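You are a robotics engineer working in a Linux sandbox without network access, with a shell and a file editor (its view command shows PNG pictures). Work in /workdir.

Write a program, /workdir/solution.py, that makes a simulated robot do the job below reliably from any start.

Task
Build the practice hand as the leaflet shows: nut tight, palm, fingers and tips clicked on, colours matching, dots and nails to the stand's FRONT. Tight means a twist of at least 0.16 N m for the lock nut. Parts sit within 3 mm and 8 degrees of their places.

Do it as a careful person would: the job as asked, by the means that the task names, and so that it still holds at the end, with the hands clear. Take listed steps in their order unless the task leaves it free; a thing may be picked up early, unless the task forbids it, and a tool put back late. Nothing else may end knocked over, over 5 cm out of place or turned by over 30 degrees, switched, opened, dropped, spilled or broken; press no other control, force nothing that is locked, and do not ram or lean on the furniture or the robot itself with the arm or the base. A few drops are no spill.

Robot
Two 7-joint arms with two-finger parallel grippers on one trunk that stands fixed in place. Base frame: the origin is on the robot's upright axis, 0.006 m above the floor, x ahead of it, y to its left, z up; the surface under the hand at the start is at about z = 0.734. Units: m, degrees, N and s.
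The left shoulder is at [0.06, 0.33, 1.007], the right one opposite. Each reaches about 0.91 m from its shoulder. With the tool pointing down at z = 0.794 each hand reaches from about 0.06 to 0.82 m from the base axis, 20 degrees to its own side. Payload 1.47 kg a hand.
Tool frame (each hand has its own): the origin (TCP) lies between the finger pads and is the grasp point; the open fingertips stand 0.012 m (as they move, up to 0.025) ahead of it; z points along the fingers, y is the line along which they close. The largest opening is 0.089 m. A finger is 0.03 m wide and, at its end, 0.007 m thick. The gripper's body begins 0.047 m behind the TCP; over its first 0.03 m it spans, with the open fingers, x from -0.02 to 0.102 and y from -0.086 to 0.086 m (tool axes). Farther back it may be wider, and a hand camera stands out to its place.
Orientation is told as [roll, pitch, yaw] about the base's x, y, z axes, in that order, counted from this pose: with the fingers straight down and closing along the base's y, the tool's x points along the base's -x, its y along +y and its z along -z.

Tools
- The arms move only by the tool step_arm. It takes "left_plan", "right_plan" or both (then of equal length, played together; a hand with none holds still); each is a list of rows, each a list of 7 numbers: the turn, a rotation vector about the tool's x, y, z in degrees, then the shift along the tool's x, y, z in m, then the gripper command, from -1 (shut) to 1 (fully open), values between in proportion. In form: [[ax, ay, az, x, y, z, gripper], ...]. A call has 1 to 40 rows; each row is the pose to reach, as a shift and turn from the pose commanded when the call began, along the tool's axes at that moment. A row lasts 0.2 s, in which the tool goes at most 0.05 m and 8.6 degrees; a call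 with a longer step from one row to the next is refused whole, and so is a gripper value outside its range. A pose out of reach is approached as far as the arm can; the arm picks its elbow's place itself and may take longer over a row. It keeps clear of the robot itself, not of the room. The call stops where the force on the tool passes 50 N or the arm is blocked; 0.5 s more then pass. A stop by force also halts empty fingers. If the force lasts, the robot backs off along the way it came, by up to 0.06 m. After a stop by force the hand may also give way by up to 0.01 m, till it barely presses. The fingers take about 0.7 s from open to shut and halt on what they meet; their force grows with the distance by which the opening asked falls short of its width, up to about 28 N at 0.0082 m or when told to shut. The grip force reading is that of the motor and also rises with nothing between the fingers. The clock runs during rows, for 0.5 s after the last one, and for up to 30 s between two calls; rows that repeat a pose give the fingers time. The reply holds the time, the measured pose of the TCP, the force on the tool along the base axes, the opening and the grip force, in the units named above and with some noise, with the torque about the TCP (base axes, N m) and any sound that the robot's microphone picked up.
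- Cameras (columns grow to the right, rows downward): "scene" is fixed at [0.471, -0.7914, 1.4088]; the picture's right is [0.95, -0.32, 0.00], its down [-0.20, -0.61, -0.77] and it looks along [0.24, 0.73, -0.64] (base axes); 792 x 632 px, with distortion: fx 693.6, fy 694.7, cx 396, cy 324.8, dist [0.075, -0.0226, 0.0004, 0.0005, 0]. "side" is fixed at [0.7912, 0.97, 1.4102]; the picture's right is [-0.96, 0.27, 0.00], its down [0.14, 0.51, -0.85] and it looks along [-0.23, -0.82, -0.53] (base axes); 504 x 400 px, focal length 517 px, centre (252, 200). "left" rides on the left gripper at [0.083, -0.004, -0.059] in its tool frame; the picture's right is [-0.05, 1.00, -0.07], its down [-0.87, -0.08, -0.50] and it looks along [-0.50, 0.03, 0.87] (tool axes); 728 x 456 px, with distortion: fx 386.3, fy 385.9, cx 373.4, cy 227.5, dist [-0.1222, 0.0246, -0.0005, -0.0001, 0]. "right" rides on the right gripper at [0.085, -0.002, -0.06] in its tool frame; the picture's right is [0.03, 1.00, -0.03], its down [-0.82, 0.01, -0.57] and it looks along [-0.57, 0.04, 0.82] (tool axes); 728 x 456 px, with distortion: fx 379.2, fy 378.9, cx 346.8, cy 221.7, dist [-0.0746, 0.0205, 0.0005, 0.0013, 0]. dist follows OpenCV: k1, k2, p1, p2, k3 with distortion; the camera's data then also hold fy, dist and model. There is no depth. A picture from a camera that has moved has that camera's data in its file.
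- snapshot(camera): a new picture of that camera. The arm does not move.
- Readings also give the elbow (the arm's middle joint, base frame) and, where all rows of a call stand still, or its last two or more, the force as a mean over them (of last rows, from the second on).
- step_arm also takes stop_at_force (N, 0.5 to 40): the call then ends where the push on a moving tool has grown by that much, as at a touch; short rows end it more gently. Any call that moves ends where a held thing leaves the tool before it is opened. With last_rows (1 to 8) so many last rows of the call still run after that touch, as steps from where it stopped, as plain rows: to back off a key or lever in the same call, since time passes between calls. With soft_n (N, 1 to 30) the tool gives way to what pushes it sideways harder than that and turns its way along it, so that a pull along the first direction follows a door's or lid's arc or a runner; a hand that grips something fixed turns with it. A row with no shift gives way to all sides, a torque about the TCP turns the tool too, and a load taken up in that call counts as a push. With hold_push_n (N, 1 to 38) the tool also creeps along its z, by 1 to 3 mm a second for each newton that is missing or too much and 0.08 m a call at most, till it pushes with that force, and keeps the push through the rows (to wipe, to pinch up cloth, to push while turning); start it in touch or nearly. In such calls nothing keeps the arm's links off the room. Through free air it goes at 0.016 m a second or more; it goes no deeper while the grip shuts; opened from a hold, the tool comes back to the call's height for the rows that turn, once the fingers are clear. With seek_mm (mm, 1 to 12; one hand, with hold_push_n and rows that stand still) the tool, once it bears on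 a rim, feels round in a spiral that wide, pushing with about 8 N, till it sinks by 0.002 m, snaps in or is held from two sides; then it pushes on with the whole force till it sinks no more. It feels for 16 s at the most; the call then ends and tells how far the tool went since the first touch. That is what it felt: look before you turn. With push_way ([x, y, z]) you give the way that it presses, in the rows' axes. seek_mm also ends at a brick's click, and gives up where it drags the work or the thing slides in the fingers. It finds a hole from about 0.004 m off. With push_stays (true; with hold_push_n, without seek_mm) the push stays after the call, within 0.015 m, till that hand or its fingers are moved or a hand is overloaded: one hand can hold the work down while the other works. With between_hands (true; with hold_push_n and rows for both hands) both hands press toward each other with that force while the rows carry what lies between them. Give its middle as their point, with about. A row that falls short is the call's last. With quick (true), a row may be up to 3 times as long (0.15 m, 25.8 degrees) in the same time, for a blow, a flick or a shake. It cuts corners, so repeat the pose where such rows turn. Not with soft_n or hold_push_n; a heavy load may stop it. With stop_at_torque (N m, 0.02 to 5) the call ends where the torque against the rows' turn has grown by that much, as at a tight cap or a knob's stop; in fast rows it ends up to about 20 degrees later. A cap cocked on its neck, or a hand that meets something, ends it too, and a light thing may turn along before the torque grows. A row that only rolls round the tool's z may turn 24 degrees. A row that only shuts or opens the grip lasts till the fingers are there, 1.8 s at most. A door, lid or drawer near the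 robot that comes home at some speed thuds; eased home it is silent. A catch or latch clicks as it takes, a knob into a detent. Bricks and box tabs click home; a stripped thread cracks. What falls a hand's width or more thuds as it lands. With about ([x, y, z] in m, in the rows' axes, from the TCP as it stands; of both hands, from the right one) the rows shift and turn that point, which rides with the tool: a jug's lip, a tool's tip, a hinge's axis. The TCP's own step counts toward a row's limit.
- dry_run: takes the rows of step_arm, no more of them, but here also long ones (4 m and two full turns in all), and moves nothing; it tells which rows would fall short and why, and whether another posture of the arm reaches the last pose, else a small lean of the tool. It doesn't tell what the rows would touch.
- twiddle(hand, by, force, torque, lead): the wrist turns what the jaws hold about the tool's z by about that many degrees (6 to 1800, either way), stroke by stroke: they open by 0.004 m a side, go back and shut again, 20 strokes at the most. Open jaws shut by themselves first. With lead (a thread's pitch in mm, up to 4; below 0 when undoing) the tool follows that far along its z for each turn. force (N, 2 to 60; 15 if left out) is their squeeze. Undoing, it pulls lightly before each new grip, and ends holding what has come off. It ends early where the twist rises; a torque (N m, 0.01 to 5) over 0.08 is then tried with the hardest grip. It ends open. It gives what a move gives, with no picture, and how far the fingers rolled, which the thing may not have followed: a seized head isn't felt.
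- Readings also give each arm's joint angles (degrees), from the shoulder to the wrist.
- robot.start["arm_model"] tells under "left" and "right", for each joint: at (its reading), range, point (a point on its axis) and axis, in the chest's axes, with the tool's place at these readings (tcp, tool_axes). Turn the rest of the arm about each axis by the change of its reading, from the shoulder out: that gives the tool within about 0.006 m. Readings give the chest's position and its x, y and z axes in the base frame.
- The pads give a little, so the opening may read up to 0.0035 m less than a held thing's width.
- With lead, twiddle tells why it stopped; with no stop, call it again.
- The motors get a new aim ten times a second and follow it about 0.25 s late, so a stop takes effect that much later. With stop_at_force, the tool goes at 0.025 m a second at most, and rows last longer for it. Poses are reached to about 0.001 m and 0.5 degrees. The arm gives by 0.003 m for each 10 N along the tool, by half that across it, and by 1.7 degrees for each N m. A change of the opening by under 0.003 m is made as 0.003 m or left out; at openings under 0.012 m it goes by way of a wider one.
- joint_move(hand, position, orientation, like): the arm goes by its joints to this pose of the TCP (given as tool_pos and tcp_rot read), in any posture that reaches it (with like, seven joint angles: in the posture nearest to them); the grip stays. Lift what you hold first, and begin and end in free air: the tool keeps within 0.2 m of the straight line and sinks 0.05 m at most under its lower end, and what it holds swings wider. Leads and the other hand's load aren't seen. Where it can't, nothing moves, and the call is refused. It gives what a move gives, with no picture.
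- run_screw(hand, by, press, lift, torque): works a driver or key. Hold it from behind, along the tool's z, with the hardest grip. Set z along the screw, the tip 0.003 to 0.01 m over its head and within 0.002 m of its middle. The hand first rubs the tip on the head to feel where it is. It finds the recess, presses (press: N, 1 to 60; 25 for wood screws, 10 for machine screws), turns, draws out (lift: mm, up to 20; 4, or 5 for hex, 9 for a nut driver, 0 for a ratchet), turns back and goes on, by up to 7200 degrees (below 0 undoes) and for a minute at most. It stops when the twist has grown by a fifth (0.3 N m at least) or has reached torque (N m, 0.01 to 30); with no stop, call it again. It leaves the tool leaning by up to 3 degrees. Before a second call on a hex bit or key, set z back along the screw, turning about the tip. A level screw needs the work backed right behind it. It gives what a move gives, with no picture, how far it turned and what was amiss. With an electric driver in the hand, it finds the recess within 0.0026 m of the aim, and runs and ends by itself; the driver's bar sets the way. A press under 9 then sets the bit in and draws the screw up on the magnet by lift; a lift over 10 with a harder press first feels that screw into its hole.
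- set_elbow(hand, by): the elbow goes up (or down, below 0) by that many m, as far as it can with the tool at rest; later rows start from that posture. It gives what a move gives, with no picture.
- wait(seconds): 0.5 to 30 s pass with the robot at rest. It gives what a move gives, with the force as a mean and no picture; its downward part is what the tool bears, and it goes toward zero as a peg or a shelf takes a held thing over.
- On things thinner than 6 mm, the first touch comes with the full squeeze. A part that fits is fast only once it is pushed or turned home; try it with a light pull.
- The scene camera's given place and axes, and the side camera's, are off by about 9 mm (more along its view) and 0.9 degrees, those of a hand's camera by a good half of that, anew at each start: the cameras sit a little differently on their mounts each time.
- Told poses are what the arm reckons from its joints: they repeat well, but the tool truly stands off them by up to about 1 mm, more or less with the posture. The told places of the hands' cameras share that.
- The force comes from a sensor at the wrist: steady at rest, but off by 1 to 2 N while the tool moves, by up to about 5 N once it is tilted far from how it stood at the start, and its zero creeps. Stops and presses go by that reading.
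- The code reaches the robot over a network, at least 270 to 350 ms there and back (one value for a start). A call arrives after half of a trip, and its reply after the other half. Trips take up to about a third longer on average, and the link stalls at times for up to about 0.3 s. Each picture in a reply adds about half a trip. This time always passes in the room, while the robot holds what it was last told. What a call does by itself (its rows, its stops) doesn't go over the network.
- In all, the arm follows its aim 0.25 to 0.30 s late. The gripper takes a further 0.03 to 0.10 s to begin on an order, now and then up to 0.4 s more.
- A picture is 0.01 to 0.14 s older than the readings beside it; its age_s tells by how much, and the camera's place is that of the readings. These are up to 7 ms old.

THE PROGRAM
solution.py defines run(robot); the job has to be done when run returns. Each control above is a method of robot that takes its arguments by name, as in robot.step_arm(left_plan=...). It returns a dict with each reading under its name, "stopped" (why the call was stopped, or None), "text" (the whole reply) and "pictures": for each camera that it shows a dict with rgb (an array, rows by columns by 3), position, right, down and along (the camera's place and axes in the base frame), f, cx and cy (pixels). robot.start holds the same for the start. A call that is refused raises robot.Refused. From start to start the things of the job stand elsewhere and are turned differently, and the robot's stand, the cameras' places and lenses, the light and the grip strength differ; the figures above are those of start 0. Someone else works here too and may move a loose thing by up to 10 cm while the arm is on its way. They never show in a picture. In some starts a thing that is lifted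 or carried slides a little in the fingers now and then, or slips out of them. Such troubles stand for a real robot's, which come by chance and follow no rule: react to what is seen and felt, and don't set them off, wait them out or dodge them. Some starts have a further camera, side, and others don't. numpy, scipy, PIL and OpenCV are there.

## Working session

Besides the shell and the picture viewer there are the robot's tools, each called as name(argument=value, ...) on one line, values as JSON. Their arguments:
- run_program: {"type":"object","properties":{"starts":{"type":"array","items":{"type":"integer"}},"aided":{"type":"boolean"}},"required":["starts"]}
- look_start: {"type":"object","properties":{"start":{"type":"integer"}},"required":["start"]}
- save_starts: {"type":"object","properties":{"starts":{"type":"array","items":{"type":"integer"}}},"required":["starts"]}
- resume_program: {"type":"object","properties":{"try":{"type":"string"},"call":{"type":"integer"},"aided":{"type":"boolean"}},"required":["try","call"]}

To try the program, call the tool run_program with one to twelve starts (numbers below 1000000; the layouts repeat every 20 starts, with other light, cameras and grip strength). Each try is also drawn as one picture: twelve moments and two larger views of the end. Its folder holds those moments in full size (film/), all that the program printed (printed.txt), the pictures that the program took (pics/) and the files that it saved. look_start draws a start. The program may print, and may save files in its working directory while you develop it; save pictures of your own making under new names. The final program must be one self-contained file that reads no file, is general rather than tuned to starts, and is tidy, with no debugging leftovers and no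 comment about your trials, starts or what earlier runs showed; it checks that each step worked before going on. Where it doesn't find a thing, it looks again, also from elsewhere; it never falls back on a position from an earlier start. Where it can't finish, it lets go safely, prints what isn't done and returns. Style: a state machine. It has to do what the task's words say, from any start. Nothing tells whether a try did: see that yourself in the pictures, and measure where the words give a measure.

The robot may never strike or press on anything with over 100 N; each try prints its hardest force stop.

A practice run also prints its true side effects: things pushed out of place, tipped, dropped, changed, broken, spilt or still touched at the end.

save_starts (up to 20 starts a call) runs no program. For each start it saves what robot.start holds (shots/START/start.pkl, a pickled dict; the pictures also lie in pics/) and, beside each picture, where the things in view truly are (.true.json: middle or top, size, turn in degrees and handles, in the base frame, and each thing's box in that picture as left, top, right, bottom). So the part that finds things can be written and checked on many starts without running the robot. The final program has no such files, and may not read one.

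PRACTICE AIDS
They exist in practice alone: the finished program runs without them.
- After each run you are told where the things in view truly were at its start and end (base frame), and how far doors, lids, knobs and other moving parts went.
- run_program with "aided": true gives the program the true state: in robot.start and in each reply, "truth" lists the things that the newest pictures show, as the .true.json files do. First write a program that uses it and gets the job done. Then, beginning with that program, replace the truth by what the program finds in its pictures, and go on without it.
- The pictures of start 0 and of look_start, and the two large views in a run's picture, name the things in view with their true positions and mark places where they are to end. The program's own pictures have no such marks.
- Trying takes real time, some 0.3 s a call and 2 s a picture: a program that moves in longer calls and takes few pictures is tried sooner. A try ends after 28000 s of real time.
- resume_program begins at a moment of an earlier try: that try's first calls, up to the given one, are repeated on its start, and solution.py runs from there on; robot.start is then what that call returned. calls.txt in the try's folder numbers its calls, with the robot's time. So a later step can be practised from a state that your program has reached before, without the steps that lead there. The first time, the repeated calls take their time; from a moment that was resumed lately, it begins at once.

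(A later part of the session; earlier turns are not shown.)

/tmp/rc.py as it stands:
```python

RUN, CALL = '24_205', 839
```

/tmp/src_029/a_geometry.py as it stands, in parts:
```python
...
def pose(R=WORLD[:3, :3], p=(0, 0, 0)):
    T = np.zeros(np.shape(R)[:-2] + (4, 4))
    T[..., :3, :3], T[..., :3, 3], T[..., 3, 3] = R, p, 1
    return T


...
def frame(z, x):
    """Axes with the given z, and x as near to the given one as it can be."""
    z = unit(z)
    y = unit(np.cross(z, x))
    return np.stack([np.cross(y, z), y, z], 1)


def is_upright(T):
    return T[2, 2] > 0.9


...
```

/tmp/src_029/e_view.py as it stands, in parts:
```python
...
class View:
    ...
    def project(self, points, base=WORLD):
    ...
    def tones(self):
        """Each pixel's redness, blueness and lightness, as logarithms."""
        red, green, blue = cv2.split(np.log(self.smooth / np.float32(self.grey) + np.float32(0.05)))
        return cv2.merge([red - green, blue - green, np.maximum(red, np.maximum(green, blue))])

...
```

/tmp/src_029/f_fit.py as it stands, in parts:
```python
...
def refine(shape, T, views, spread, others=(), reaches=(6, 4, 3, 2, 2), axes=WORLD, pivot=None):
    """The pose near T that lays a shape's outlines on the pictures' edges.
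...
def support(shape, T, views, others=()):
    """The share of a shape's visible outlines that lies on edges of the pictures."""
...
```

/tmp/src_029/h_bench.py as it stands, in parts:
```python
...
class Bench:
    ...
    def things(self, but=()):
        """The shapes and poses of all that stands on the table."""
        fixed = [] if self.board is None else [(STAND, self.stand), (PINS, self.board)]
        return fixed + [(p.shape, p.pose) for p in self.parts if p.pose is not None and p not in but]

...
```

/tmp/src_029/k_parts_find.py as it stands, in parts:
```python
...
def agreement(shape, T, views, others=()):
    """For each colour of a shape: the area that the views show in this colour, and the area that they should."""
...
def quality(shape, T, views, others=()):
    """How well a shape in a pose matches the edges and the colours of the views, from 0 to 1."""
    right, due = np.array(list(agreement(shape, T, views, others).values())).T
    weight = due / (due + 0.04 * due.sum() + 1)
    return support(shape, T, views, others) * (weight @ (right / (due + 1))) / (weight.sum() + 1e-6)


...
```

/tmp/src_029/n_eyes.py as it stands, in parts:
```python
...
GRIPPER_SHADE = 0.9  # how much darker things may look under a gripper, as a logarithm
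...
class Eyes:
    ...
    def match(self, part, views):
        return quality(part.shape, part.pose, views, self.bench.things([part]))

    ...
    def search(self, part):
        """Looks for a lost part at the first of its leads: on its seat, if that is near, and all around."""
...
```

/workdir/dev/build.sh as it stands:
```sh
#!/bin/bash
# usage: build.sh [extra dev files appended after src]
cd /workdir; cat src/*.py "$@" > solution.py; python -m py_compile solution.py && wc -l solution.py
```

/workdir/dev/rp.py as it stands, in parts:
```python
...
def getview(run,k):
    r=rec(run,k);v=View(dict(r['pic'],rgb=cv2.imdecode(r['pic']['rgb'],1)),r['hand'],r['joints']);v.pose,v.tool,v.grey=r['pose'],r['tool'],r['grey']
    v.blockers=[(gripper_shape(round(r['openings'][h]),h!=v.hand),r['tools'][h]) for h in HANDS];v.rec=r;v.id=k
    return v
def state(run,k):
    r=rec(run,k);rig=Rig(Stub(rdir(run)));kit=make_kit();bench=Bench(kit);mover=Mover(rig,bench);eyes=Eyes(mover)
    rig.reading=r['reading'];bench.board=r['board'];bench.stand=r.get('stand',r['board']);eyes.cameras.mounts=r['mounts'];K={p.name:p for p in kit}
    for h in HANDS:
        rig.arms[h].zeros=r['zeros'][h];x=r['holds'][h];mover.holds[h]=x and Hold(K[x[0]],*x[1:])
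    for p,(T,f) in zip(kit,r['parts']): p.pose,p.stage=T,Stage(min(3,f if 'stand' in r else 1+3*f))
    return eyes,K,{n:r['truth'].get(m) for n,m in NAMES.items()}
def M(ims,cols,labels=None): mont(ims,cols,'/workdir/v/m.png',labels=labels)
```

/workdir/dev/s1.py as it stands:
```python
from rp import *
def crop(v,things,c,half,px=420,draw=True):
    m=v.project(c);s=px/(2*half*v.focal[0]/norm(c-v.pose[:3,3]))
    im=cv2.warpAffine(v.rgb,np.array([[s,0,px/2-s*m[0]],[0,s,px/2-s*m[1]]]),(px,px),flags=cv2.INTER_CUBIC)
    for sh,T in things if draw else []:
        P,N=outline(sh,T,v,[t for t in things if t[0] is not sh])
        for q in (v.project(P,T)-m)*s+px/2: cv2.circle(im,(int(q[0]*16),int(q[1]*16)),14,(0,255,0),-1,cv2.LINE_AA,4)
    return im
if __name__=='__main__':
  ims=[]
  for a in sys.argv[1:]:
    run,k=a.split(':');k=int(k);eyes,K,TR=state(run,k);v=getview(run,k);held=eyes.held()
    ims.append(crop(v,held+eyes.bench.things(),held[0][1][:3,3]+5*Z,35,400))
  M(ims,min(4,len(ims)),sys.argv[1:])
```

View /workdir/v/m.png

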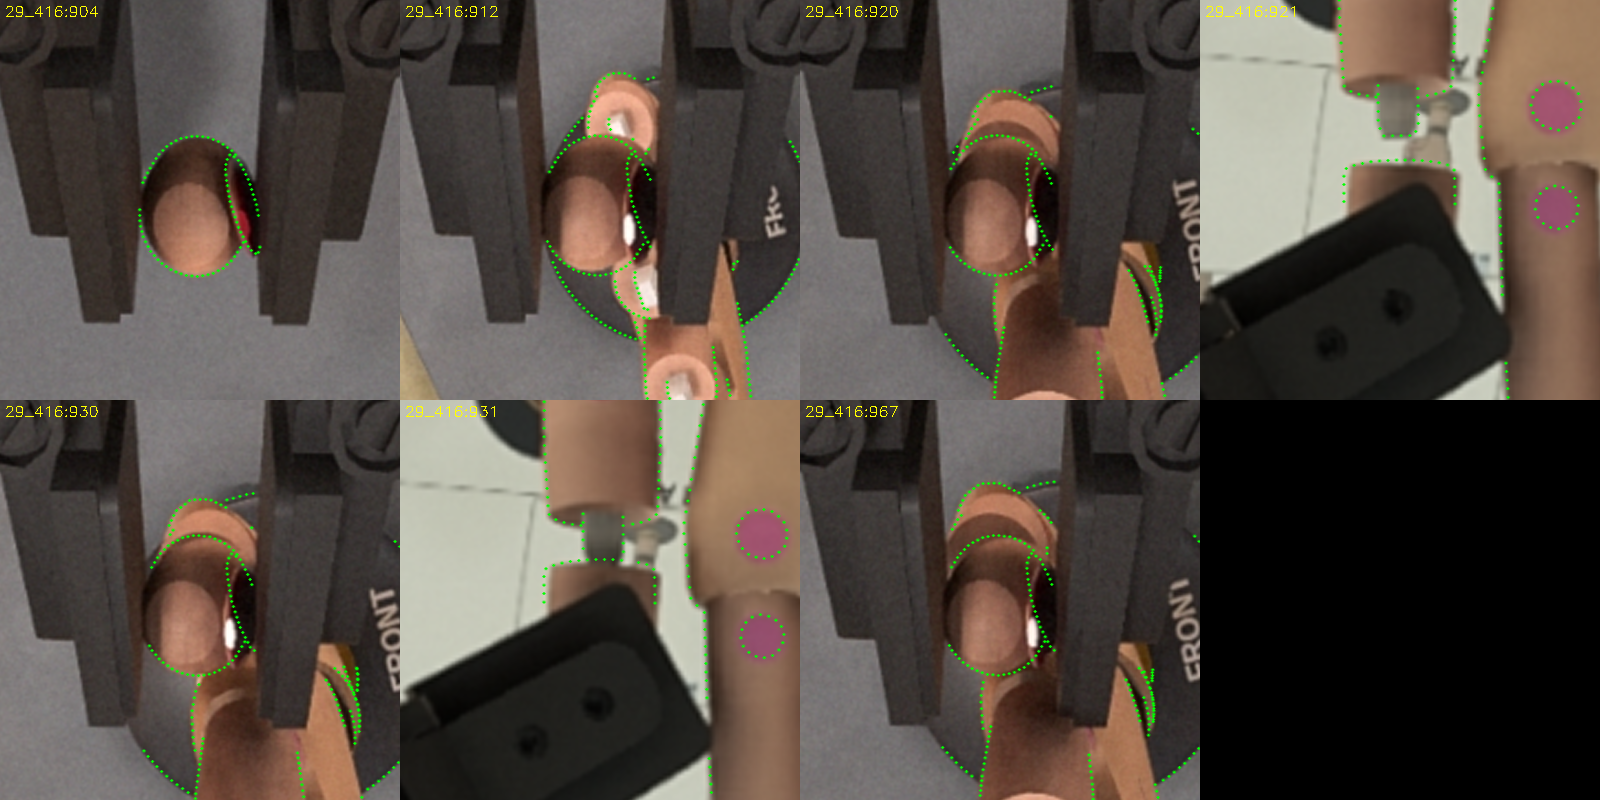

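```bash
cd /workdir/dev && cat > t9.py <<'E'
import re,glob,sys,numpy as np
rows=[]
for d in sorted(glob.glob('/workdir/runs/02[489]_*')):
    L=open(d+'/log.txt').read().split('\n');cur=None;w=None
    for l in L:
        m=re.match(r'plan \(\d+s\) (\w+ (tip|finger)): (\w+) merit ([-\d.]+) th([-\d]+) ph([-\d]+) w([\d.]+).*seats=True',l)
        if l.startswith('plan'): cur=None
        if m: cur=dict(run=d[-12:].replace('start',''),part=m[1],merit=float(m[4]),th=int(m[5]),ph=int(m[6]),ws=[],n=0,click=None,qs=[]);rows.append(cur)
        if not cur: continue
        m=re.search(r' step_ .* w([\d.]+)',l)
        if m: w=float(m[1])
        m=re.match(r'sight_held \(\d+s\) q([\d.]+) .* tilt ([\d.]+) yaw ([-\d.]+) \| err .* true tilt (\d+) yaw ([-\d.]+)',l)
        if m and cur['n']==0:
            cur['ws'].append(w);cur['qs'].append(float(m[1]));cur['dy']=(float(m[5])-float(m[3])+180)%360-180;cur['tilt']=(float(m[2]),int(m[4]))
        if l.startswith('slide_on'): cur['n']+=1
        m=re.match(r'release .* clicks (\d)',l)
        if m: cur['click']=int(m[1]);cur=None
        elif l.startswith('!!'): cur['click']=l[-30:];cur=None
kind=sys.argv[1]
R=[r for r in rows if r['part'].endswith(kind) and len(r['ws'])>2]
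print(len(R))
from collections import Counter
ask=lambda r:abs((r['ph']+45)%90-45)
print(sorted(Counter((abs((r['ph']+90)%180-90)) for r in R).items()))
for r in R:
    dw=r['ws'][2]-r['ws'][0]
    if abs(dw)>0.5 or abs(r['dy'])>7 or r['n']>2 or r['click']!=1 or ask(r)>10: print(r['run'],r['part'],'merit',r['merit'],'th',r['th'],'ph',r['ph'],'w',r['ws'][0],f"dw {dw:.1f} dyaw {r['dy']:.0f}",r['tilt'],'n',r['n'],r['click'],r['qs'])
E
python t9.py tip; python t9.py finger
```

```text
169
[(0, 87), (10, 43), (20, 13), (30, 3), (40, 12), (50, 11)]
024_202 middle tip merit 0.56 th 20 ph -50 w 17.6 dw 0.0 dyaw -0 (0.2, 2) n 1 1 [0.47, 0.77, 0.82, 0.81]
024_203 middle tip merit 0.75 th 45 ph -180 w 16.3 dw 0.0 dyaw -0 (0.2, 4) n 3 1 [0.81, 0.73, 0.9, 0.81]
024_204 index tip merit 0.52 th -25 ph 50 w 17.3 dw 0.0 dyaw 2 (0.2, 1) n 1 1 [0.83, 0.84, 0.87, 0.79]
024_204 ring tip merit 0.25 th -15 ph 40 w 16.3 dw 0.0 dyaw 1 (0.1, 2) n 1 1 [0.83, 0.88, 0.81, 0.78]
024_204 little tip merit 0.79 th 60 ph -180 w 14.4 dw 0.0 dyaw -2 (5.6, 3) n 8 1 [0.85, 0.83, 0.67, 0.55]
024_205 thumb tip merit 0.71 th 60 ph -10 w 18.9 dw -0.5 dyaw -6 (1.5, 2) n 9 0 [0.81, 0.83, 0.81, 0.78]
024_209 ring tip merit 0.43 th -10 ph 30 w 17.2 dw 0.0 dyaw 3 (0.3, 1) n 1 1 [0.42, 0.56, 0.76, 0.76]
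024_210 little tip merit 0.35 th -20 ph 20 w 15.5 dw 0.0 dyaw -2 (0.5, 2) n 1 1 [0.6, 0.47, 0.55, 0.58]
024_211 index tip merit 0.42 th 55 ph -50 w 17.3 dw 0.0 dyaw -3 (0.2, 5) n 1 1 [0.67, 0.62, 0.63, 0.7]
024_211 ring tip merit 0.24 th 15 ph -140 w 16.3 dw 0.0 dyaw 2 (0.3, 0) n 1 1 [0.82, 0.76, 0.89, 0.87]
024_212 thumb tip merit 0.55 th 50 ph -10 w 18.5 dw 0.0 dyaw -6 (0.2, 0) n 2 0 [0.98, 0.96, 0.84, 0.79]
024_212 index tip merit 0.68 th -25 ph 20 w 17.2 dw 0.0 dyaw 3 (0.2, 1) n 1 1 [0.38, 0.67, 0.75, 0.76]
024_212 little tip merit 0.34 th 10 ph -140 w 15.2 dw 0.0 dyaw -2 (0.3, 1) n 1 1 [1.04, 1.08, 0.91, 0.91]
024_213 index tip merit 0.62 th -20 ph 30 w 17.7 dw -0.4 dyaw 3 (0.3, 3) n 1 1 [0.38, 0.52, 0.51, 0.47]
024_214 thumb tip merit 0.58 th 10 ph -160 w 20.4 dw 0.0 dyaw 2 (0.3, 2) n 1 1 [0.39, 0.53, 0.39, 0.62]
024_214 index tip merit 0.57 th -20 ph 40 w 17.2 dw 0.0 dyaw 2 (0.2, 2) n 1 1 [0.71, 0.8, 0.75, 0.76]
024_217 thumb tip merit 0.55 th 50 ph -10 w 18.5 dw 0.0 dyaw -7 (0.3, 1) n 6 1 [0.8, 0.79, 0.84, 0.75]
024_217 index tip merit 0.61 th -25 ph 20 w 17.2 dw 0.0 dyaw -1 (0.3, 1) n 1 1 [0.59, 0.62, 0.62, 0.53]
028_300 middle tip merit 0.73 th 45 ph -10 w 16.0 dw 0.0 dyaw -8 (0.1, 1) n 1 1 [0.76, 0.71, 0.58, 0.68]
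028_301 middle tip merit 0.37 th -35 ph 130 w 17.7 dw 0.0 dyaw -2 (0.4, 2) n 1 1 [0.75, 0.81, 0.84, 0.86]
028_301 ring tip merit 0.24 th 15 ph -140 w 16.9 dw 0.0 dyaw 2 (0.2, 1) n 1 1 [0.8, 0.93, 0.85, 0.82]
028_301 little tip merit 0.24 th 15 ph -140 w 15.1 dw 0.0 dyaw 1 (0.2, 1) n 1 1 [0.8, 1.01, 1.04, 0.95]
028_304 little tip merit 0.3 th 10 ph -130 w 15.2 dw 0.0 dyaw 0 (0.6, 2) n 1 1 [0.85, 0.92, 0.96, 0.91]
028_305 index tip merit 0.61 th -20 ph 30 w 17.6 dw -0.4 dyaw 1 (0.1, 1) n 1 1 [0.6, 0.56, 0.55, 0.54]
028_305 ring tip merit 0.37 th 10 ph -140 w 16.8 dw 0.0 dyaw -1 (0.3, 1) n 1 1 [0.93, 0.93, 0.85, 0.8]
028_306 thumb tip merit 0.61 th -90 ph 130 w 20.1 dw 0.0 dyaw -0 (0.2, 2) n 1 1 [0.82, 0.85, 0.81, 0.77]
028_306 index tip merit 0.65 th 40 ph -160 w 17.0 dw -0.3 dyaw 7 (0.4, 1) n 1 1 [0.81, 0.83, 0.77, 0.75]
028_306 ring tip merit 0.23 th 15 ph -140 w 16.7 dw 0.0 dyaw 2 (0.6, 2) n 1 1 [0.71, 0.84, 0.8, 0.8]
028_306 little tip merit 0.25 th 15 ph -140 w 15.2 dw 0.0 dyaw 1 (0.3, 2) n 1 1 [0.93, 0.95, 0.96, 0.9]
028_307 little tip merit 0.35 th -20 ph 20 w 14.7 dw 0.0 dyaw -0 (0.3, 1) n 1 1 [0.52, 0.76, 0.43, 0.38]
028_308 little tip merit 0.97 th 10 ph -180 w 14.1 dw 0.0 dyaw 10 (0.1, 1) n 1 1 [0.75, 1.02, 0.99, 0.83]
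028_312 little tip merit 0.24 th 10 ph -130 w 15.2 dw 0.0 dyaw 1 (0.2, 2) n 1 1 [1.02, 0.98, 0.96, 0.83]
028_315 little tip merit 0.96 th 0 ph 0 w 14.4 dw -0.3 dyaw -1 (0.1, 0) n 10 1 [0.95, 0.82, 0.78, 0.59]
028_316 thumb tip merit 0.4 th 60 ph -20 w 19.6 dw 0.0 dyaw -5 (1.4, 2) n 1 1 [0.86, 0.76, 0.58, 0.6]
028_316 index tip merit 0.71 th 50 ph -20 w 17.2 dw 0.0 dyaw -3 (0.2, 0) n 1 1 [0.75, 0.79, 0.74, 0.69]
028_316 middle tip merit 0.66 th 50 ph -170 w 16.0 dw 0.0 dyaw 9 (0.1, 1) n 1 1 [0.93, 0.87, 0.87, 0.88]
028_316 little tip merit 0.3 th 10 ph -130 w 15.6 dw -0.4 dyaw 9 (0.3, 1) n 1 1 [0.63, 1.01, 0.97, 0.94]
028_318 thumb tip merit 0.4 th 60 ph -20 w 20.0 dw -0.3 dyaw -7 (0.3, 4) n 2 1 [0.4, 0.79, 0.76, 0.69]
028_318 index tip merit 0.67 th -35 ph 10 w 16.5 dw -0.6 dyaw 4 (0.3, 1) n 1 1 [0.7, 0.99, 0.99, 0.94]
028_318 little tip merit 0.38 th -15 ph 20 w 15.7 dw 0.0 dyaw -5 (0.4, 1) n 1 1 [0.59, 0.6, 0.56, 0.53]
029_400 little tip merit 0.25 th 15 ph -140 w 15.2 dw 0.0 dyaw 2 (0.8, 1) n 1 1 [0.47, 0.48, 0.61, 0.87]
029_401 middle tip merit 0.38 th -35 ph 130 w 17.5 dw 0.0 dyaw -4 (0.3, 2) n 1 1 [0.79, 0.9, 0.89, 0.88]
029_401 ring tip merit 0.3 th 10 ph -130 w 16.7 dw 0.0 dyaw 0 (0.3, 3) n 1 1 [0.87, 0.82, 0.82, 0.84]
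029_401 little tip merit 0.49 th 60 ph -170 w 14.4 dw 0.0 dyaw 4 (0.3, 7) n 24 : the little tip doesn't go on [0.91, 0.8, 0.67, 0.7]
029_401 little tip merit 0.49 th 60 ph -170 w 14.1 dw 0.0 dyaw 8 (0.2, 1) n 1 1 [0.73, 0.7, 0.62, 0.68]
029_402 middle tip merit 0.56 th 25 ph -40 w 17.7 dw 0.0 dyaw -2 (0.3, 1) n 1 1 [0.57, 0.68, 0.8, 0.74]
029_403 ring tip merit 0.49 th 60 ph -170 w 16.0 dw -0.5 dyaw 6 (1.2, 2) n 24 07: the ring tip doesn't go on [0.98, 0.83, 0.82, 0.67]
029_408 thumb tip merit 0.55 th 50 ph -10 w 18.9 dw -0.6 dyaw -7 (0.3, 1) n 1 1 [0.74, 0.7, 0.72, 0.85]
029_408 index tip merit 0.67 th -20 ph 20 w 17.0 dw 0.0 dyaw 2 (0.2, 1) n 1 1 [0.6, 0.83, 0.72, 0.77]
029_409 ring tip merit 0.38 th 10 ph -140 w 16.7 dw 0.0 dyaw 2 (0.4, 1) n 1 1 [0.84, 0.79, 0.89, 0.85]
029_411 little tip merit 0.79 th 60 ph -180 w 14.3 dw 0.0 dyaw 1 (0.1, 0) n 3 1 [1.1, 0.83, 0.82, 0.71]
029_413 middle tip merit 0.52 th 25 ph -50 w 17.7 dw 0.0 dyaw -1 (0.5, 2) n 1 1 [0.63, 0.55, 0.71, 0.64]
029_414 index tip merit 0.67 th -20 ph 20 w 17.3 dw 0.0 dyaw 1 (0.2, 2) n 1 1 [0.48, 0.54, 0.62, 0.61]
029_416 thumb tip merit 0.4 th 60 ph -20 w 19.5 dw -1.2 dyaw -17 (0.3, 7) n 9 0 [0.93, 0.44, 0.62, 0.47]
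180
[(0, 97), (10, 36), (20, 7), (40, 6), (50, 9), (60, 2), (80, 1), (90, 22)]
024_203 middle finger merit 0.26 th -30 ph 130 w 16.3 dw 0.0 dyaw -2 (0.2, 1) n 1 1 [0.74, 0.84, 0.93, 0.89]
024_204 index finger merit 0.8 th 30 ph -60 w 17.7 dw -0.4 dyaw -2 (0.3, 1) n 1 1 [0.82, 0.58, 0.7, 0.64]
024_204 little finger merit 0.84 th 40 ph -170 w 15.2 dw 0.0 dyaw 3 (0.4, 4) n 8 1 [0.84, 0.8, 0.66, 0.69]
024_210 index finger merit 1.06 th 45 ph -180 w 16.8 dw 0.0 dyaw -1 (0.3, 3) n 24 the index finger doesn't go on [0.85, 0.77, 0.65, 0.76]
024_210 middle finger merit 0.92 th 45 ph -170 w 17.2 dw 0.0 dyaw 0 (1.1, 2) n 9 1 [0.89, 0.8, 0.87, 0.92]
024_210 ring finger merit 0.63 th 15 ph -140 w 16.4 dw 0.0 dyaw 1 (0.8, 1) n 1 1 [0.9, 0.91, 0.84, 0.83]
024_210 little finger merit 0.73 th -5 ph 40 w 15.5 dw 0.0 dyaw -0 (0.5, 1) n 1 1 [0.59, 0.57, 0.6, 0.61]
024_211 middle finger merit 0.26 th 30 ph -50 w 16.3 dw 0.0 dyaw -0 (0.1, 0) n 1 1 [0.73, 0.73, 0.87, 0.86]
024_214 little finger merit 0.85 th 15 ph -160 w 16.4 dw 0.0 dyaw 2 (0.5, 1) n 1 1 [0.84, 0.84, 0.79, 0.76]
028_300 middle finger merit 0.79 th 55 ph -160 w 16.3 dw 0.0 dyaw 0 (0.7, 2) n 1 1 [0.64, 0.64, 0.75, 0.8]
028_300 ring finger merit 0.63 th -90 ph 50 w 16.8 dw 0.0 dyaw 1 (0.0, 0) n 1 1 [0.82, 0.68, 0.67, 0.66]
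028_300 little finger merit 0.85 th -35 ph 10 w 15.1 dw 0.0 dyaw 12 (3.4, 1) n 2 1 [0.78, 0.74, 0.59, 0.54]
028_301 middle finger merit 0.79 th 55 ph -160 w 16.4 dw 0.0 dyaw -0 (0.2, 0) n 1 1 [0.98, 0.9, 0.97, 0.97]
028_301 little finger merit 0.51 th 20 ph -140 w 16.1 dw 0.0 dyaw -0 (0.3, 0) n 1 1 [0.96, 0.95, 0.85, 0.87]
028_304 index finger merit 0.8 th 30 ph -60 w 17.7 dw -0.4 dyaw -1 (0.7, 1) n 1 1 [0.89, 0.65, 0.71, 0.7]
028_304 middle finger merit 0.91 th -40 ph 10 w 16.1 dw 0.0 dyaw -159 (4.5, 3) n 0 can't be lined up in this grip [0.25, 0.33, 0.32]
028_304 middle finger merit 0.83 th 35 ph -160 w 16.3 dw 0.0 dyaw -0 (0.2, 0) n 1 1 [0.97, 0.81, 0.89, 0.89]
028_304 little finger merit 0.84 th 40 ph -170 w 15.2 dw 0.0 dyaw 7 (1.0, 5) n 1 0 [0.93, 0.65, 0.68, 0.66]
028_306 middle finger merit 0.26 th 30 ph -50 w 16.1 dw 0.0 dyaw -1 (0.1, 1) n 1 1 [0.67, 0.54, 0.72, 0.76]
028_306 ring finger merit 0.76 th -90 ph 50 w 16.7 dw 0.0 dyaw 2 (0.2, 0) n 1 1 [0.73, 0.81, 0.78, 0.76]
028_306 little finger merit 0.84 th 40 ph -170 w 15.2 dw 0.0 dyaw -0 (0.7, 4) n 3 1 [0.8, 0.84, 0.67, 0.68]
028_307 little finger merit 0.84 th -40 ph 10 w 15.0 dw 0.0 dyaw -8 (1.5, 2) n 1 1 [0.25, 0.61, 0.55, 0.59]
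028_308 thumb finger merit 1.04 th -15 ph 0 w 19.5 dw 0.0 dyaw -175 (0.9, 1) n 0 can't be lined up in this grip [0.83, 0.67, 0.66]
028_316 middle finger merit 0.26 th 30 ph -50 w 16.4 dw 0.0 dyaw -1 (0.3, 1) n 1 1 [0.62, 0.5, 0.81, 0.8]
028_318 little finger merit 0.79 th 20 ph -160 w 14.9 dw 0.0 dyaw 2 (0.2, 0) n 1 1 [0.76, 0.9, 0.89, 0.86]
029_400 middle finger merit 0.79 th 55 ph -160 w 16.4 dw 0.0 dyaw 0 (0.7, 0) n 1 1 [0.97, 0.88, 0.94, 0.91]
029_401 index finger merit 1.04 th -35 ph 0 w 16.7 dw 0.0 dyaw 10 (0.1, 1) n 1 1 [0.85, 0.77, 0.76, 0.76]
029_401 little finger merit 0.51 th 20 ph -140 w 16.0 dw 0.0 dyaw 1 (0.2, 0) n 1 1 [0.9, 0.92, 0.83, 0.8]
029_402 thumb finger merit 1.05 th -15 ph 0 w 19.6 dw 0.0 dyaw -173 (0.7, 0) n 0 can't be lined up in this grip [0.84, 0.78, 0.6, 0.66]
029_403 middle finger merit 0.26 th -30 ph 130 w 16.4 dw 0.0 dyaw 0 (0.3, 1) n 1 1 [0.76, 0.88, 0.92, 0.9]
029_408 thumb finger merit 1.04 th -15 ph 0 w 20.5 dw 0.0 dyaw 10 (0.5, 1) n 1 0 [0.77, 0.75, 0.75, 0.71]
029_410 thumb finger merit 0.9 th -35 ph -180 w 19.6 dw 0.0 dyaw 7 (0.7, 0) n 1 1 [0.54, 0.88, 0.76, 0.73]
029_410 ring finger merit 0.63 th 15 ph -140 w 16.4 dw 0.0 dyaw -1 (0.5, 0) n 1 1 [0.82, 0.87, 0.84, 0.86]
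029_410 little finger merit 0.73 th -5 ph 40 w 15.6 dw 0.0 dyaw -0 (0.2, 0) n 1 1 [0.51, 0.65, 0.67, 0.67]
029_411 middle finger merit 0.26 th 30 ph -50 w 16.3 dw 0.0 dyaw -1 (0.4, 0) n 1 1 [0.7, 0.69, 0.84, 0.86]
029_411 little finger merit 0.88 th -35 ph 10 w 15.3 dw 0.0 dyaw 2 (0.6, 1) n 1 0 [0.7, 0.72, 0.72, 0.69]
029_416 index finger merit 0.96 th 45 ph -170 w 17.7 dw -0.7 dyaw -179 (1.4, 1) n 0 can't be lined up in this grip [0.87, 0.84, 0.65, 0.64]
029_416 middle finger merit 0.26 th 30 ph -50 w 16.4 dw 0.0 dyaw -1 (0.2, 0) n 1 1 [0.77, 0.38, 0.92, 0.89]
029_416 little finger merit 0.75 th -30 ph 20 w 15.5 dw 0.0 dyaw 2 (0.2, 0) n 1 1 [0.6, 0.48, 0.72, 0.61]
```

```bash
cd /workdir && L=runs/029_start408/log.txt; n=$(grep -n '^press' $L | head -1 | cut -d: -f1); sed -n "$((n-75)),$((n+75))p" $L | grep -E '^(bear|slide_on|release|on_seat|press|sight)|stopped' | cut -c1-200; echo; L=runs/029_start411/log.txt; n=$(grep -n '^press' $L | head -1 | cut -d: -f1); sed -n "$((n-45)),$((n+45))p" $L | grep -E '^(bear|slide_on|release|on_seat|press|sight)' | cut -c1-200
```

```text
sight_held (0s) q0.77 [571.3  94.3 816.6] tilt 0.7 yaw 108.2 | err [ 0.3 -0.7  0.6] true tilt 0 yaw 116.0 inhand [13.   0.4 32.3]
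sight_held (0s) q0.75 [680.2  63.7 986.7] tilt 0.4 yaw -84.7 | err [0.2 0.7 0.7] true tilt 1 yaw -76.0 inhand [13.2  0.  32.3]
sight_held (1s) q0.75 [680.9  63.7 932.5] tilt 0.8 yaw -83.8 | err [-0.1  0.7  1.5] true tilt 0 yaw -76.0 inhand [13.   0.3 32.1]
sight_held (1s) q0.71 [679.9  64.9 927.6] tilt 0.5 yaw -86.0 | err [-0.1  0.9  0.6] true tilt 1 yaw -76.0 inhand [13.1 -0.  32.1]
  462 t901 step_ l [681.7  61.3 938. ] F [3.1 0.4 0.6] Tz-0.02 w20.5 {'stop_at_force': 4} {'stopped': 'row 14: touch'}
bear (0s) 6 load [ 3.2 -1.1  4.9] turned [-0.1  0.1 -0.1] off [ 0.7  0.4 10.4]
bear (0s) 11 load [-0.1 -0.9 10.1] turned [-0.2  0.4  0.2] off [0.5 0.8 9.4]
bear (0s) 16 load [-2.  -1.5 16.9] turned [ 0.2  0.4 -0.4] off [0.5 0.8 9.3]
bear (0s) 21 load [ 1.1 -3.  20. ] turned [-0.1 -0.2 -0.1] off [0.4 0.8 9.2]
bear (0s) 18 load [ 1.  -2.2 18.3] turned [-0.   0.   0.2] off [0.1 1.3 9. ]
bear (0s) 18 load [-0.3 -2.4 18.7] turned [-0.1  0.2  0.2] off [0.5 1.2 8.6]
bear (0s) 18 load [ 0.  -2.7 15.8] turned [0.4 0.1 0. ] off [0.2 2.  4.5]
slide_on (0s) thumb finger k0 True off [0.2 2.  4.5]
bear (0s) 21 load [ 0.9 -2.8 20.6] turned [-0.1 -0.1 -0.1] off [0.3 1.9 4.5]
bear (0s) 26 load [ 0.5 -3.7 24.5] turned [ 0.1 -0.1 -0.1] off [0.3 2.  4.3]
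bear (0s) 31 load [ 4.7 -4.  18.7] turned [ 0.3  0.1 -0.1] off [ 0.   4.1 -6.1]
release thumb finger clicks 0 off [-0.   4.1 -5.8]
on_seat (1s) thumb finger q0.76 [-0.1  0.   1.5] [0.3 0.2 2.6] SEAT [681.5  64.8 913. ] tilt 0.0 yaw -83.7 | err [ 0.5 -0.2 -1. ] true tilt 0 yaw -80.0
press thumb finger
bear (0s) 6 load [ 0.3 -0.7  5.6] turned [ 0.4  0.1 -0. ]
bear (0s) 11 load [ 1.  -0.9 11.7] turned [-0.1 -0.3  0. ]
bear (0s) 16 load [ 2.7 -2.  15.4] turned [ 0.1  0.2 -0.1]
bear (0s) 21 load [ 2.6 -3.2 21.6] turned [ 0.1 -0.2 -0.2]
bear (0s) 26 load [ 1.9 -4.1 26.5] turned [0.  0.3 0.2]
bear (0s) 31 load [ 1.5 -4.3 30.2] turned [ 0.2  0.  -0.1]
bear (0s) 36 load [ 5.1 -6.2 36.3] turned [-0.  -0.2  0. ]
bear (0s) 40 load [ 1.1 -5.3 40. ] turned [ 0.3  0.1 -0.1]
on_seat (1s) thumb finger q0.71 [-0.1 -0.2  1.4] [-0.4 -0.1  0.5] SEAT [677.5  62.7 913. ] tilt 0.0 yaw -86.1 | err [ 0.5 -0.3 -1. ] true tilt 0 yaw -86.0
press thumb finger
  517 t998 step_ l [666.7  61.6 949.4] F [ 0.8 -0.4  0.9] Tz0.07 w0.0 {'stop_at_force': 4} {'stopped': 'row 15: touch'}
bear (0s) 6 load [0.2 0.1 6.1] turned [-0.4 -0.2  0.1]
bear (0s) 11 load [ 0.5 -1.2 10.2] turned [ 0.3  0.1 -0. ]
bear (0s) 16 load [ 0.3 -1.3 15.6] turned [ 0.1 -0.1 -0. ]
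bear (0s) 21 load [ 0.9 -3.2 19.5] turned [-0.1 -0.1 -0.2] CLICK
on_seat (1s) thumb finger q0.77 [ 0.2 -0.2 -0. ] [-0.6 -0.3  0.2] SEAT [677.7  62.9 913. ] tilt 0.0 yaw -86.1 | err [ 0.7 -0.1 -0. ] true tilt 0 yaw -86.0

sight_held (0s) q0.72 [ 698.6   97.1 1025.9] tilt 0.2 yaw -94.7 | err [0.6 0.1 0.9] true tilt 1 yaw -101.0 inhand [ 5.9 -0.1 35.2]
sight_held (1s) q0.72 [699.3  97.3 965.2] tilt 0.1 yaw -95.6 | err [0.3 0.3 0.2] true tilt 1 yaw -101.0 inhand [ 5.8  0.1 35.5]
sight_held (1s) q0.69 [699.6  97.1 961.6] tilt 0.6 yaw -102.5 | err [0.6 0.1 0.6] true tilt 1 yaw -100.0 inhand [ 5.4  0.2 35.8]
bear (0s) 6 load [ 0.8 -0.1  5. ] turned [-0.   0.1 -0.1] off [0.4 0.5 1.9]
slide_on (0s) little finger k0 True off [0.4 0.5 1.9]
bear (0s) 11 load [ 1.9 -0.5 10.3] turned [-0.2 -0.1  0.1] off [0.4 0.5 1.7]
bear (0s) 16 load [-0.2  1.2 15.6] turned [-0.2  0.1  0.1] off [0.5 0.  1.7]
bear (0s) 21 load [ 0.6  0.9 20.5] turned [0.1 0.  0.3] off [0.6 0.2 1.5]
bear (0s) 26 load [ 2.2  1.2 24.1] turned [ 0.1 -0.1  0.1] off [0.3 0.4 1.2]
bear (0s) 31 load [ 3.9  1.2 25.3] turned [ 0.1  0.5 -0.2] off [ 0.2  0.4 -3.2]
bear (0s) 36 load [ 1.1  1.4 32.2] turned [-0.1  0.2 -0.4] off [ 0.5  0.2 -5.7]
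release little finger clicks 0 off [ 0.5  0.2 -5.4]
on_seat (1s) little finger q0.67 [ 0.  -0.2  1.8] [ 0.2 -0.3 -0.4] SEAT [698.8  97.4 946.3] tilt 0.0 yaw -94.6 | err [ 0.8 -0.6 -1.7] true tilt 0 yaw -90.0
press little finger
bear (0s) 6 load [0.3 0.2 5.5] turned [ 0.1 -0.  -0. ]
bear (0s) 11 load [ 1.8  0.5 11.4] turned [-0.1 -0.1 -0.1]
bear (0s) 16 load [ 1.2 -0.1 16.4] turned [-0.1  0.1  0. ]
bear (0s) 21 load [ 2.8  0.7 19.9] turned [-0.2 -0.3  0. ]
bear (0s) 26 load [ 3.4  0.6 25.6] turned [ 0.1 -0.1 -0.1]
bear (0s) 31 load [ 8.1  0.4 29.5] turned [0.1 0.1 0.1] CLICK
on_seat (1s) little finger q0.76 [-0.1 -0.3  0.4] [-0.1  0.1  0.1] SEAT [698.4  98.5 946.3] tilt 0.0 yaw -94.4 | err [0.4 0.5 0.3] true tilt 0 yaw -93.0
```

```bash
cd /workdir && cat dev/resume.py dev/R.sh dev/e20.py dev/e21.py; grep -E '!!|confirm.*thumb finger|inspect.*thumb finger|plan.*thumb finger|search' runs/029_start414/log.txt | cut -c1-200
```

```text
# ---- dev resume
class _Proxy:
    def __init__(s, robot, start): s._r, s.start = robot, start
    def __getattr__(s, k): return getattr(s._r, k)
def resumed(robot, run, k):
    d = '/workdir/runs/%03d_start%s' % (int(run.split('_')[0]), run.split('_')[1])
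    r = _pk.load(open(f'{d}/v{k:04d}.pkl', 'rb'))
    job = Job(_Proxy(robot, _pk.load(open(d + '/start.pkl', 'rb')))); rig = job.mover.rig
    rig.reading = robot.start; job.bench.board = r['board']; job.bench.stand = r.get('stand', r['board']); job.eyes.cameras.mounts = r['mounts']; K = {p.name: p for p in job.bench.parts}
    for h in HANDS:
        rig.arms[h].zeros = r['zeros'][h]; x = r['holds'][h]; job.mover.holds[h] = x and Hold(K[x[0]], *x[1:])
        rig.asked[h] = 0 if x else rig.opening(h); rig.commanded[h] = rig.told(h)
        job.eyes.cameras.greys[h][:] = r['greys'][h] if 'greys' in r else r['grey']
    for p, (T, f) in zip(job.bench.parts, r['parts']): p.pose, p.stage = T, Stage(min(f, 3))
    job.bench.surveyed = True; _S['truth'] = r['truth']; _S['n'] = k
    return job, K
#!/bin/bash
# R.sh run call file : build a resume program
printf "\nRUN, CALL = '%s', %s\n" $1 $2 > /tmp/rc.py; cd /workdir; dev/build.sh dev/logger.py dev/resume.py /tmp/rc.py dev/$3


def run(robot):
    watchdog(900); job, K = resumed(robot, RUN, CALL); H = job.hands; rig = H.rig
    h = next(h for h in HANDS if job.mover.holds[h]); p = job.mover.holds[h].part
    rig.call('wait', seconds=1)
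    for tries in (1, 7):
        goal = job.eyes.aim([h, OTHER[h]]); H.feel_to(h, shift((p.travel + 3) * Z) @ goal, pace=2)
        if any(H.slide_on(h, goal, k) for k in range(tries)): break
    H.push_home(h, goal); print(p.name, p.fast)
    print(job.eyes.review(p, [h, OTHER[h]]))


def run(robot):
    watchdog(1500); job, K = resumed(robot, RUN, CALL)
    p = next(p for p in job.bench.parts if p.stage < Stage.CHECKED)
    p.leads = (np.array([670., 0, 900]),); p.setbacks = 1
    job.mover.rig.call('wait', seconds=1)
    f = job.choose
    job.choose = lambda: State.FINISH if p.stage is Stage.CHECKED or p.setbacks > 4 else f()
    job.run()
inspect (2s) thumb finger [757.8 454.5 755.7] tilt 89.6 yaw -89.2 | err [0.8 1.5 1.7] true tilt 89 yaw -89.0
plan (2s) thumb finger: left merit 0.55 th65 ph90 w21.0 cost 1.7 to [612.1 251.7 744.8] seats=False 
!! pick [thumb finger] n387: the thumb finger is no longer where it was
search (1s) thumb finger [758.1 454.4 755.2] tilt 88.3 yaw -89.1 | err [1.1 1.4 1.2] true tilt 89 yaw -89.0
inspect (2s) thumb finger [757.4 454.1 755.7] tilt 89.6 yaw -89.2 | err [0.4 1.1 1.7] true tilt 89 yaw -89.0
plan (2s) thumb finger: left merit 0.72 th65 ph90 w21.0 cost 0.7 to [631.2 263.3 744.8] seats=False 
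!! pick [thumb finger] n417: the thumb finger is no longer where it was
search (1s) thumb finger [758.2 454.6 755.5] tilt 89.4 yaw -89.4 | err [1.2 1.6 1.5] true tilt 89 yaw -89.0
inspect (2s) thumb finger [757.5 454.3 755.7] tilt 89.8 yaw -89.1 | err [0.5 1.3 1.7] true tilt 89 yaw -89.0
plan (2s) thumb finger: left merit 0.53 th60 ph90 w21.0 cost 0.8 to [611.3 261.6 744.8] seats=False 
!! pick [thumb finger] n447: the thumb finger is no longer where it was
search (1s) thumb finger [758.2 454.3 755.6] tilt 89.1 yaw -89.2 | err [1.2 1.3 1.6] true tilt 89 yaw -89.0
inspect (1s) thumb finger [757.7 454.2 755.6] tilt 89.9 yaw -89.2 | err [0.7 1.2 1.6] true tilt 89 yaw -89.0
plan (2s) thumb finger: left merit 0.62 th65 ph90 w21.0 cost 1.7 to [609.6 281.6 744.8] seats=False 
!! pick [thumb finger] n477: the thumb finger is no longer where it was
search (1s) thumb finger [758.3 454.4 755.7] tilt 89.2 yaw -89.4 | err [1.3 1.4 1.7] true tilt 89 yaw -89.0
inspect (2s) thumb finger [757.5 454.3 755.7] tilt 89.7 yaw -89.2 | err [0.5 1.3 1.7] true tilt 89 yaw -89.0
plan (3s) thumb finger: left merit 0.31 th55 ph90 w21.0 cost 0.9 to [608.8 291.5 744.8] seats=False 
!! pick [thumb finger] n508: the thumb finger is no longer where it was
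search (1s) thumb finger [758.2 454.4 755.6] tilt 89.3 yaw -89.4 | err [1.2 1.4 1.6] true tilt 89 yaw -89.0
inspect (2s) thumb finger [757.8 454.  755.2] tilt 89.7 yaw -89.0 | err [0.8 1.  1.2] true tilt 89 yaw -89.0
plan (2s) thumb finger: left merit 0.67 th65 ph90 w21.0 cost 1.4 to [608.8 291.5 744.8] seats=False 
!! pick [thumb finger] n540: the thumb finger is no longer where it was
search (1s) thumb finger [758.2 454.4 755.5] tilt 88.9 yaw -89.3 | err [1.2 1.4 1.5] true tilt 89 yaw -89.0
inspect (2s) thumb finger [757.6 454.3 755.6] tilt 89.6 yaw -89.2 | err [0.6 1.3 1.6] true tilt 89 yaw -89.0
plan (2s) thumb finger: left merit 0.33 th55 ph90 w21.0 cost 1.1 to [611.3 261.6 744.8] seats=False 
confirm (0s) thumb finger q0.49 [757.6 454.1 755.6] tilt 89.6 yaw -88.9 | err [0.6 1.1 1.6] true tilt 89 yaw -89.0
inspect (2s) thumb finger [611.4 260.9 765.3] tilt 0.3 yaw 18.5 | err [0.4 0.9 1.3] true tilt 0 yaw 17.0
plan (1s) thumb finger: left merit 1.25 th10 ph-180 w19.5 cost -1.9 to [694.8  96.7 881. ] seats=True 
confirm (0s) thumb finger q0.69 [611.7 260.7 765.3] tilt 0.2 yaw 18.4 | err [0.7 0.7 1.3] true tilt 0 yaw 17.0
!! pick [ring tip] n1270: the jaws missed the ring tip
```

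```bash
cd /workdir/dev && cat > c9.py <<'E'
from s1 import *
ims=[]
for a in sys.argv[1:]:
    run,name,k=a.split(':');k=int(k);eyes,K,TR=state(run,k);v=getview(run,k);v.shade=GRIPPER_SHADE;p=K[name];others=eyes.bench.things([p])
    upright=is_upright(p.pose);T0=p.pose
    T=refine(p.shape,p.pose,[v],(0.5,0.5,4,1,1,0.4) if upright else (4,0.7,3,1,1,0.4),others,(8,5,3,2),pose(frame(Z,X if upright else p.pose[:3,2])))
    print(a,'true off',(np.array(TR[name]['centre'])*1e3-p.centre).round(),'sup',round(support(p.shape,T,[v],others),2),'q',round(quality(p.shape,T,[v],others),2),{c:x.round() for c,x in agreement(p.shape,T,[v],others).items()})
    u,w=v.project(p.centre).round().astype(int);print('  tones',v.tones[w,u],v.rgb[w,u],v.grey)
    ims+=[crop(v,[(p.shape,T)],p.centre,40,400)]
M(ims,4,sys.argv[1:])
E
timeout 200 python c9.py "29_414:thumb finger:387" "29_414:thumb finger:447" "29_414:thumb finger:508" "29_414:thumb finger:540" $(grep -h 'no longer where' ../runs/029_start403/log.txt | sed -E 's/.*\[(.*)\] n([0-9]+).*/29_403:\1:\2/') $(grep -h 'no longer where' ../runs/029_start413/log.txt | sed -E 's/.*\[(.*)\] n([0-9]+).*/29_413:\1:\2/') "$(grep -h 'no longer where' ../runs/029_start417/log.txt | sed -E 's/.*\[(.*)\] n([0-9]+).*/29_417:\1:\2/')"
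```

```text
29_414:thumb finger:387 true off [-1. -1. -2.] sup 0.0 q 0.0 {'skin': array([0., 0.]), 'white': array([0., 0.]), 'red': array([0., 0.]), 'hole': array([0., 0.])}
  tones [ 0.28 -0.2   0.1 ] [190 145 105] [178.49 182.19 163.57]
29_414:thumb finger:447 true off [-0. -1. -2.] sup 0.49 q 0.15 {'skin': array([ 32., 106.]), 'white': array([0., 0.]), 'red': array([0., 0.]), 'hole': array([0., 0.])}
  tones [ 0.29 -0.21 -0.03] [165 124  89] [178.49 182.19 163.57]
29_414:thumb finger:508 true off [-0. -1. -2.] sup 0.53 q 0.09 {'skin': array([ 19., 110.]), 'white': array([0., 0.]), 'red': array([0., 0.]), 'hole': array([0., 0.])}
  tones [ 0.29 -0.19 -0.15] [144 107  77] [178.49 182.19 163.57]
29_414:thumb finger:540 true off [-1. -1. -1.] sup 0.0 q 0.0 {'skin': array([0., 0.]), 'white': array([0., 0.]), 'red': array([0., 0.]), 'hole': array([0., 0.])}
  tones [ 0.27 -0.2   0.11] [190 146 106] [178.49 182.19 163.57]
29_403:collar:137 true off [-4. 97. -0.] sup 0.0 q 0.0 {'brass': array([   0., 8349.]), 'hole': array([  0., 317.])}
  tones [-0.02  0.01  0.02] [147 144 142] [156.21 149.23 146.7 ]
29_413:nut:205 true off [-15. -79.  -0.] sup 0.0 q 0.0 {'black': array([1249., 5657.]), 'hole': array([205., 355.])}
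  tones [-0.01  0.02 -0.15] [84 84 85] [107.38 105.99 105.98]
29_417:little finger:670 true off [ 66. -22.   0.] sup 0.0 q 0.0 {'skin': array([   0., 2258.]), 'white': array([334., 334.]), 'yellow': array([0., 0.]), 'hole': array([0., 0.])}
  tones [ 0.   -0.01  0.01] [138 138 131] [143.69 143.83 138.42]
```

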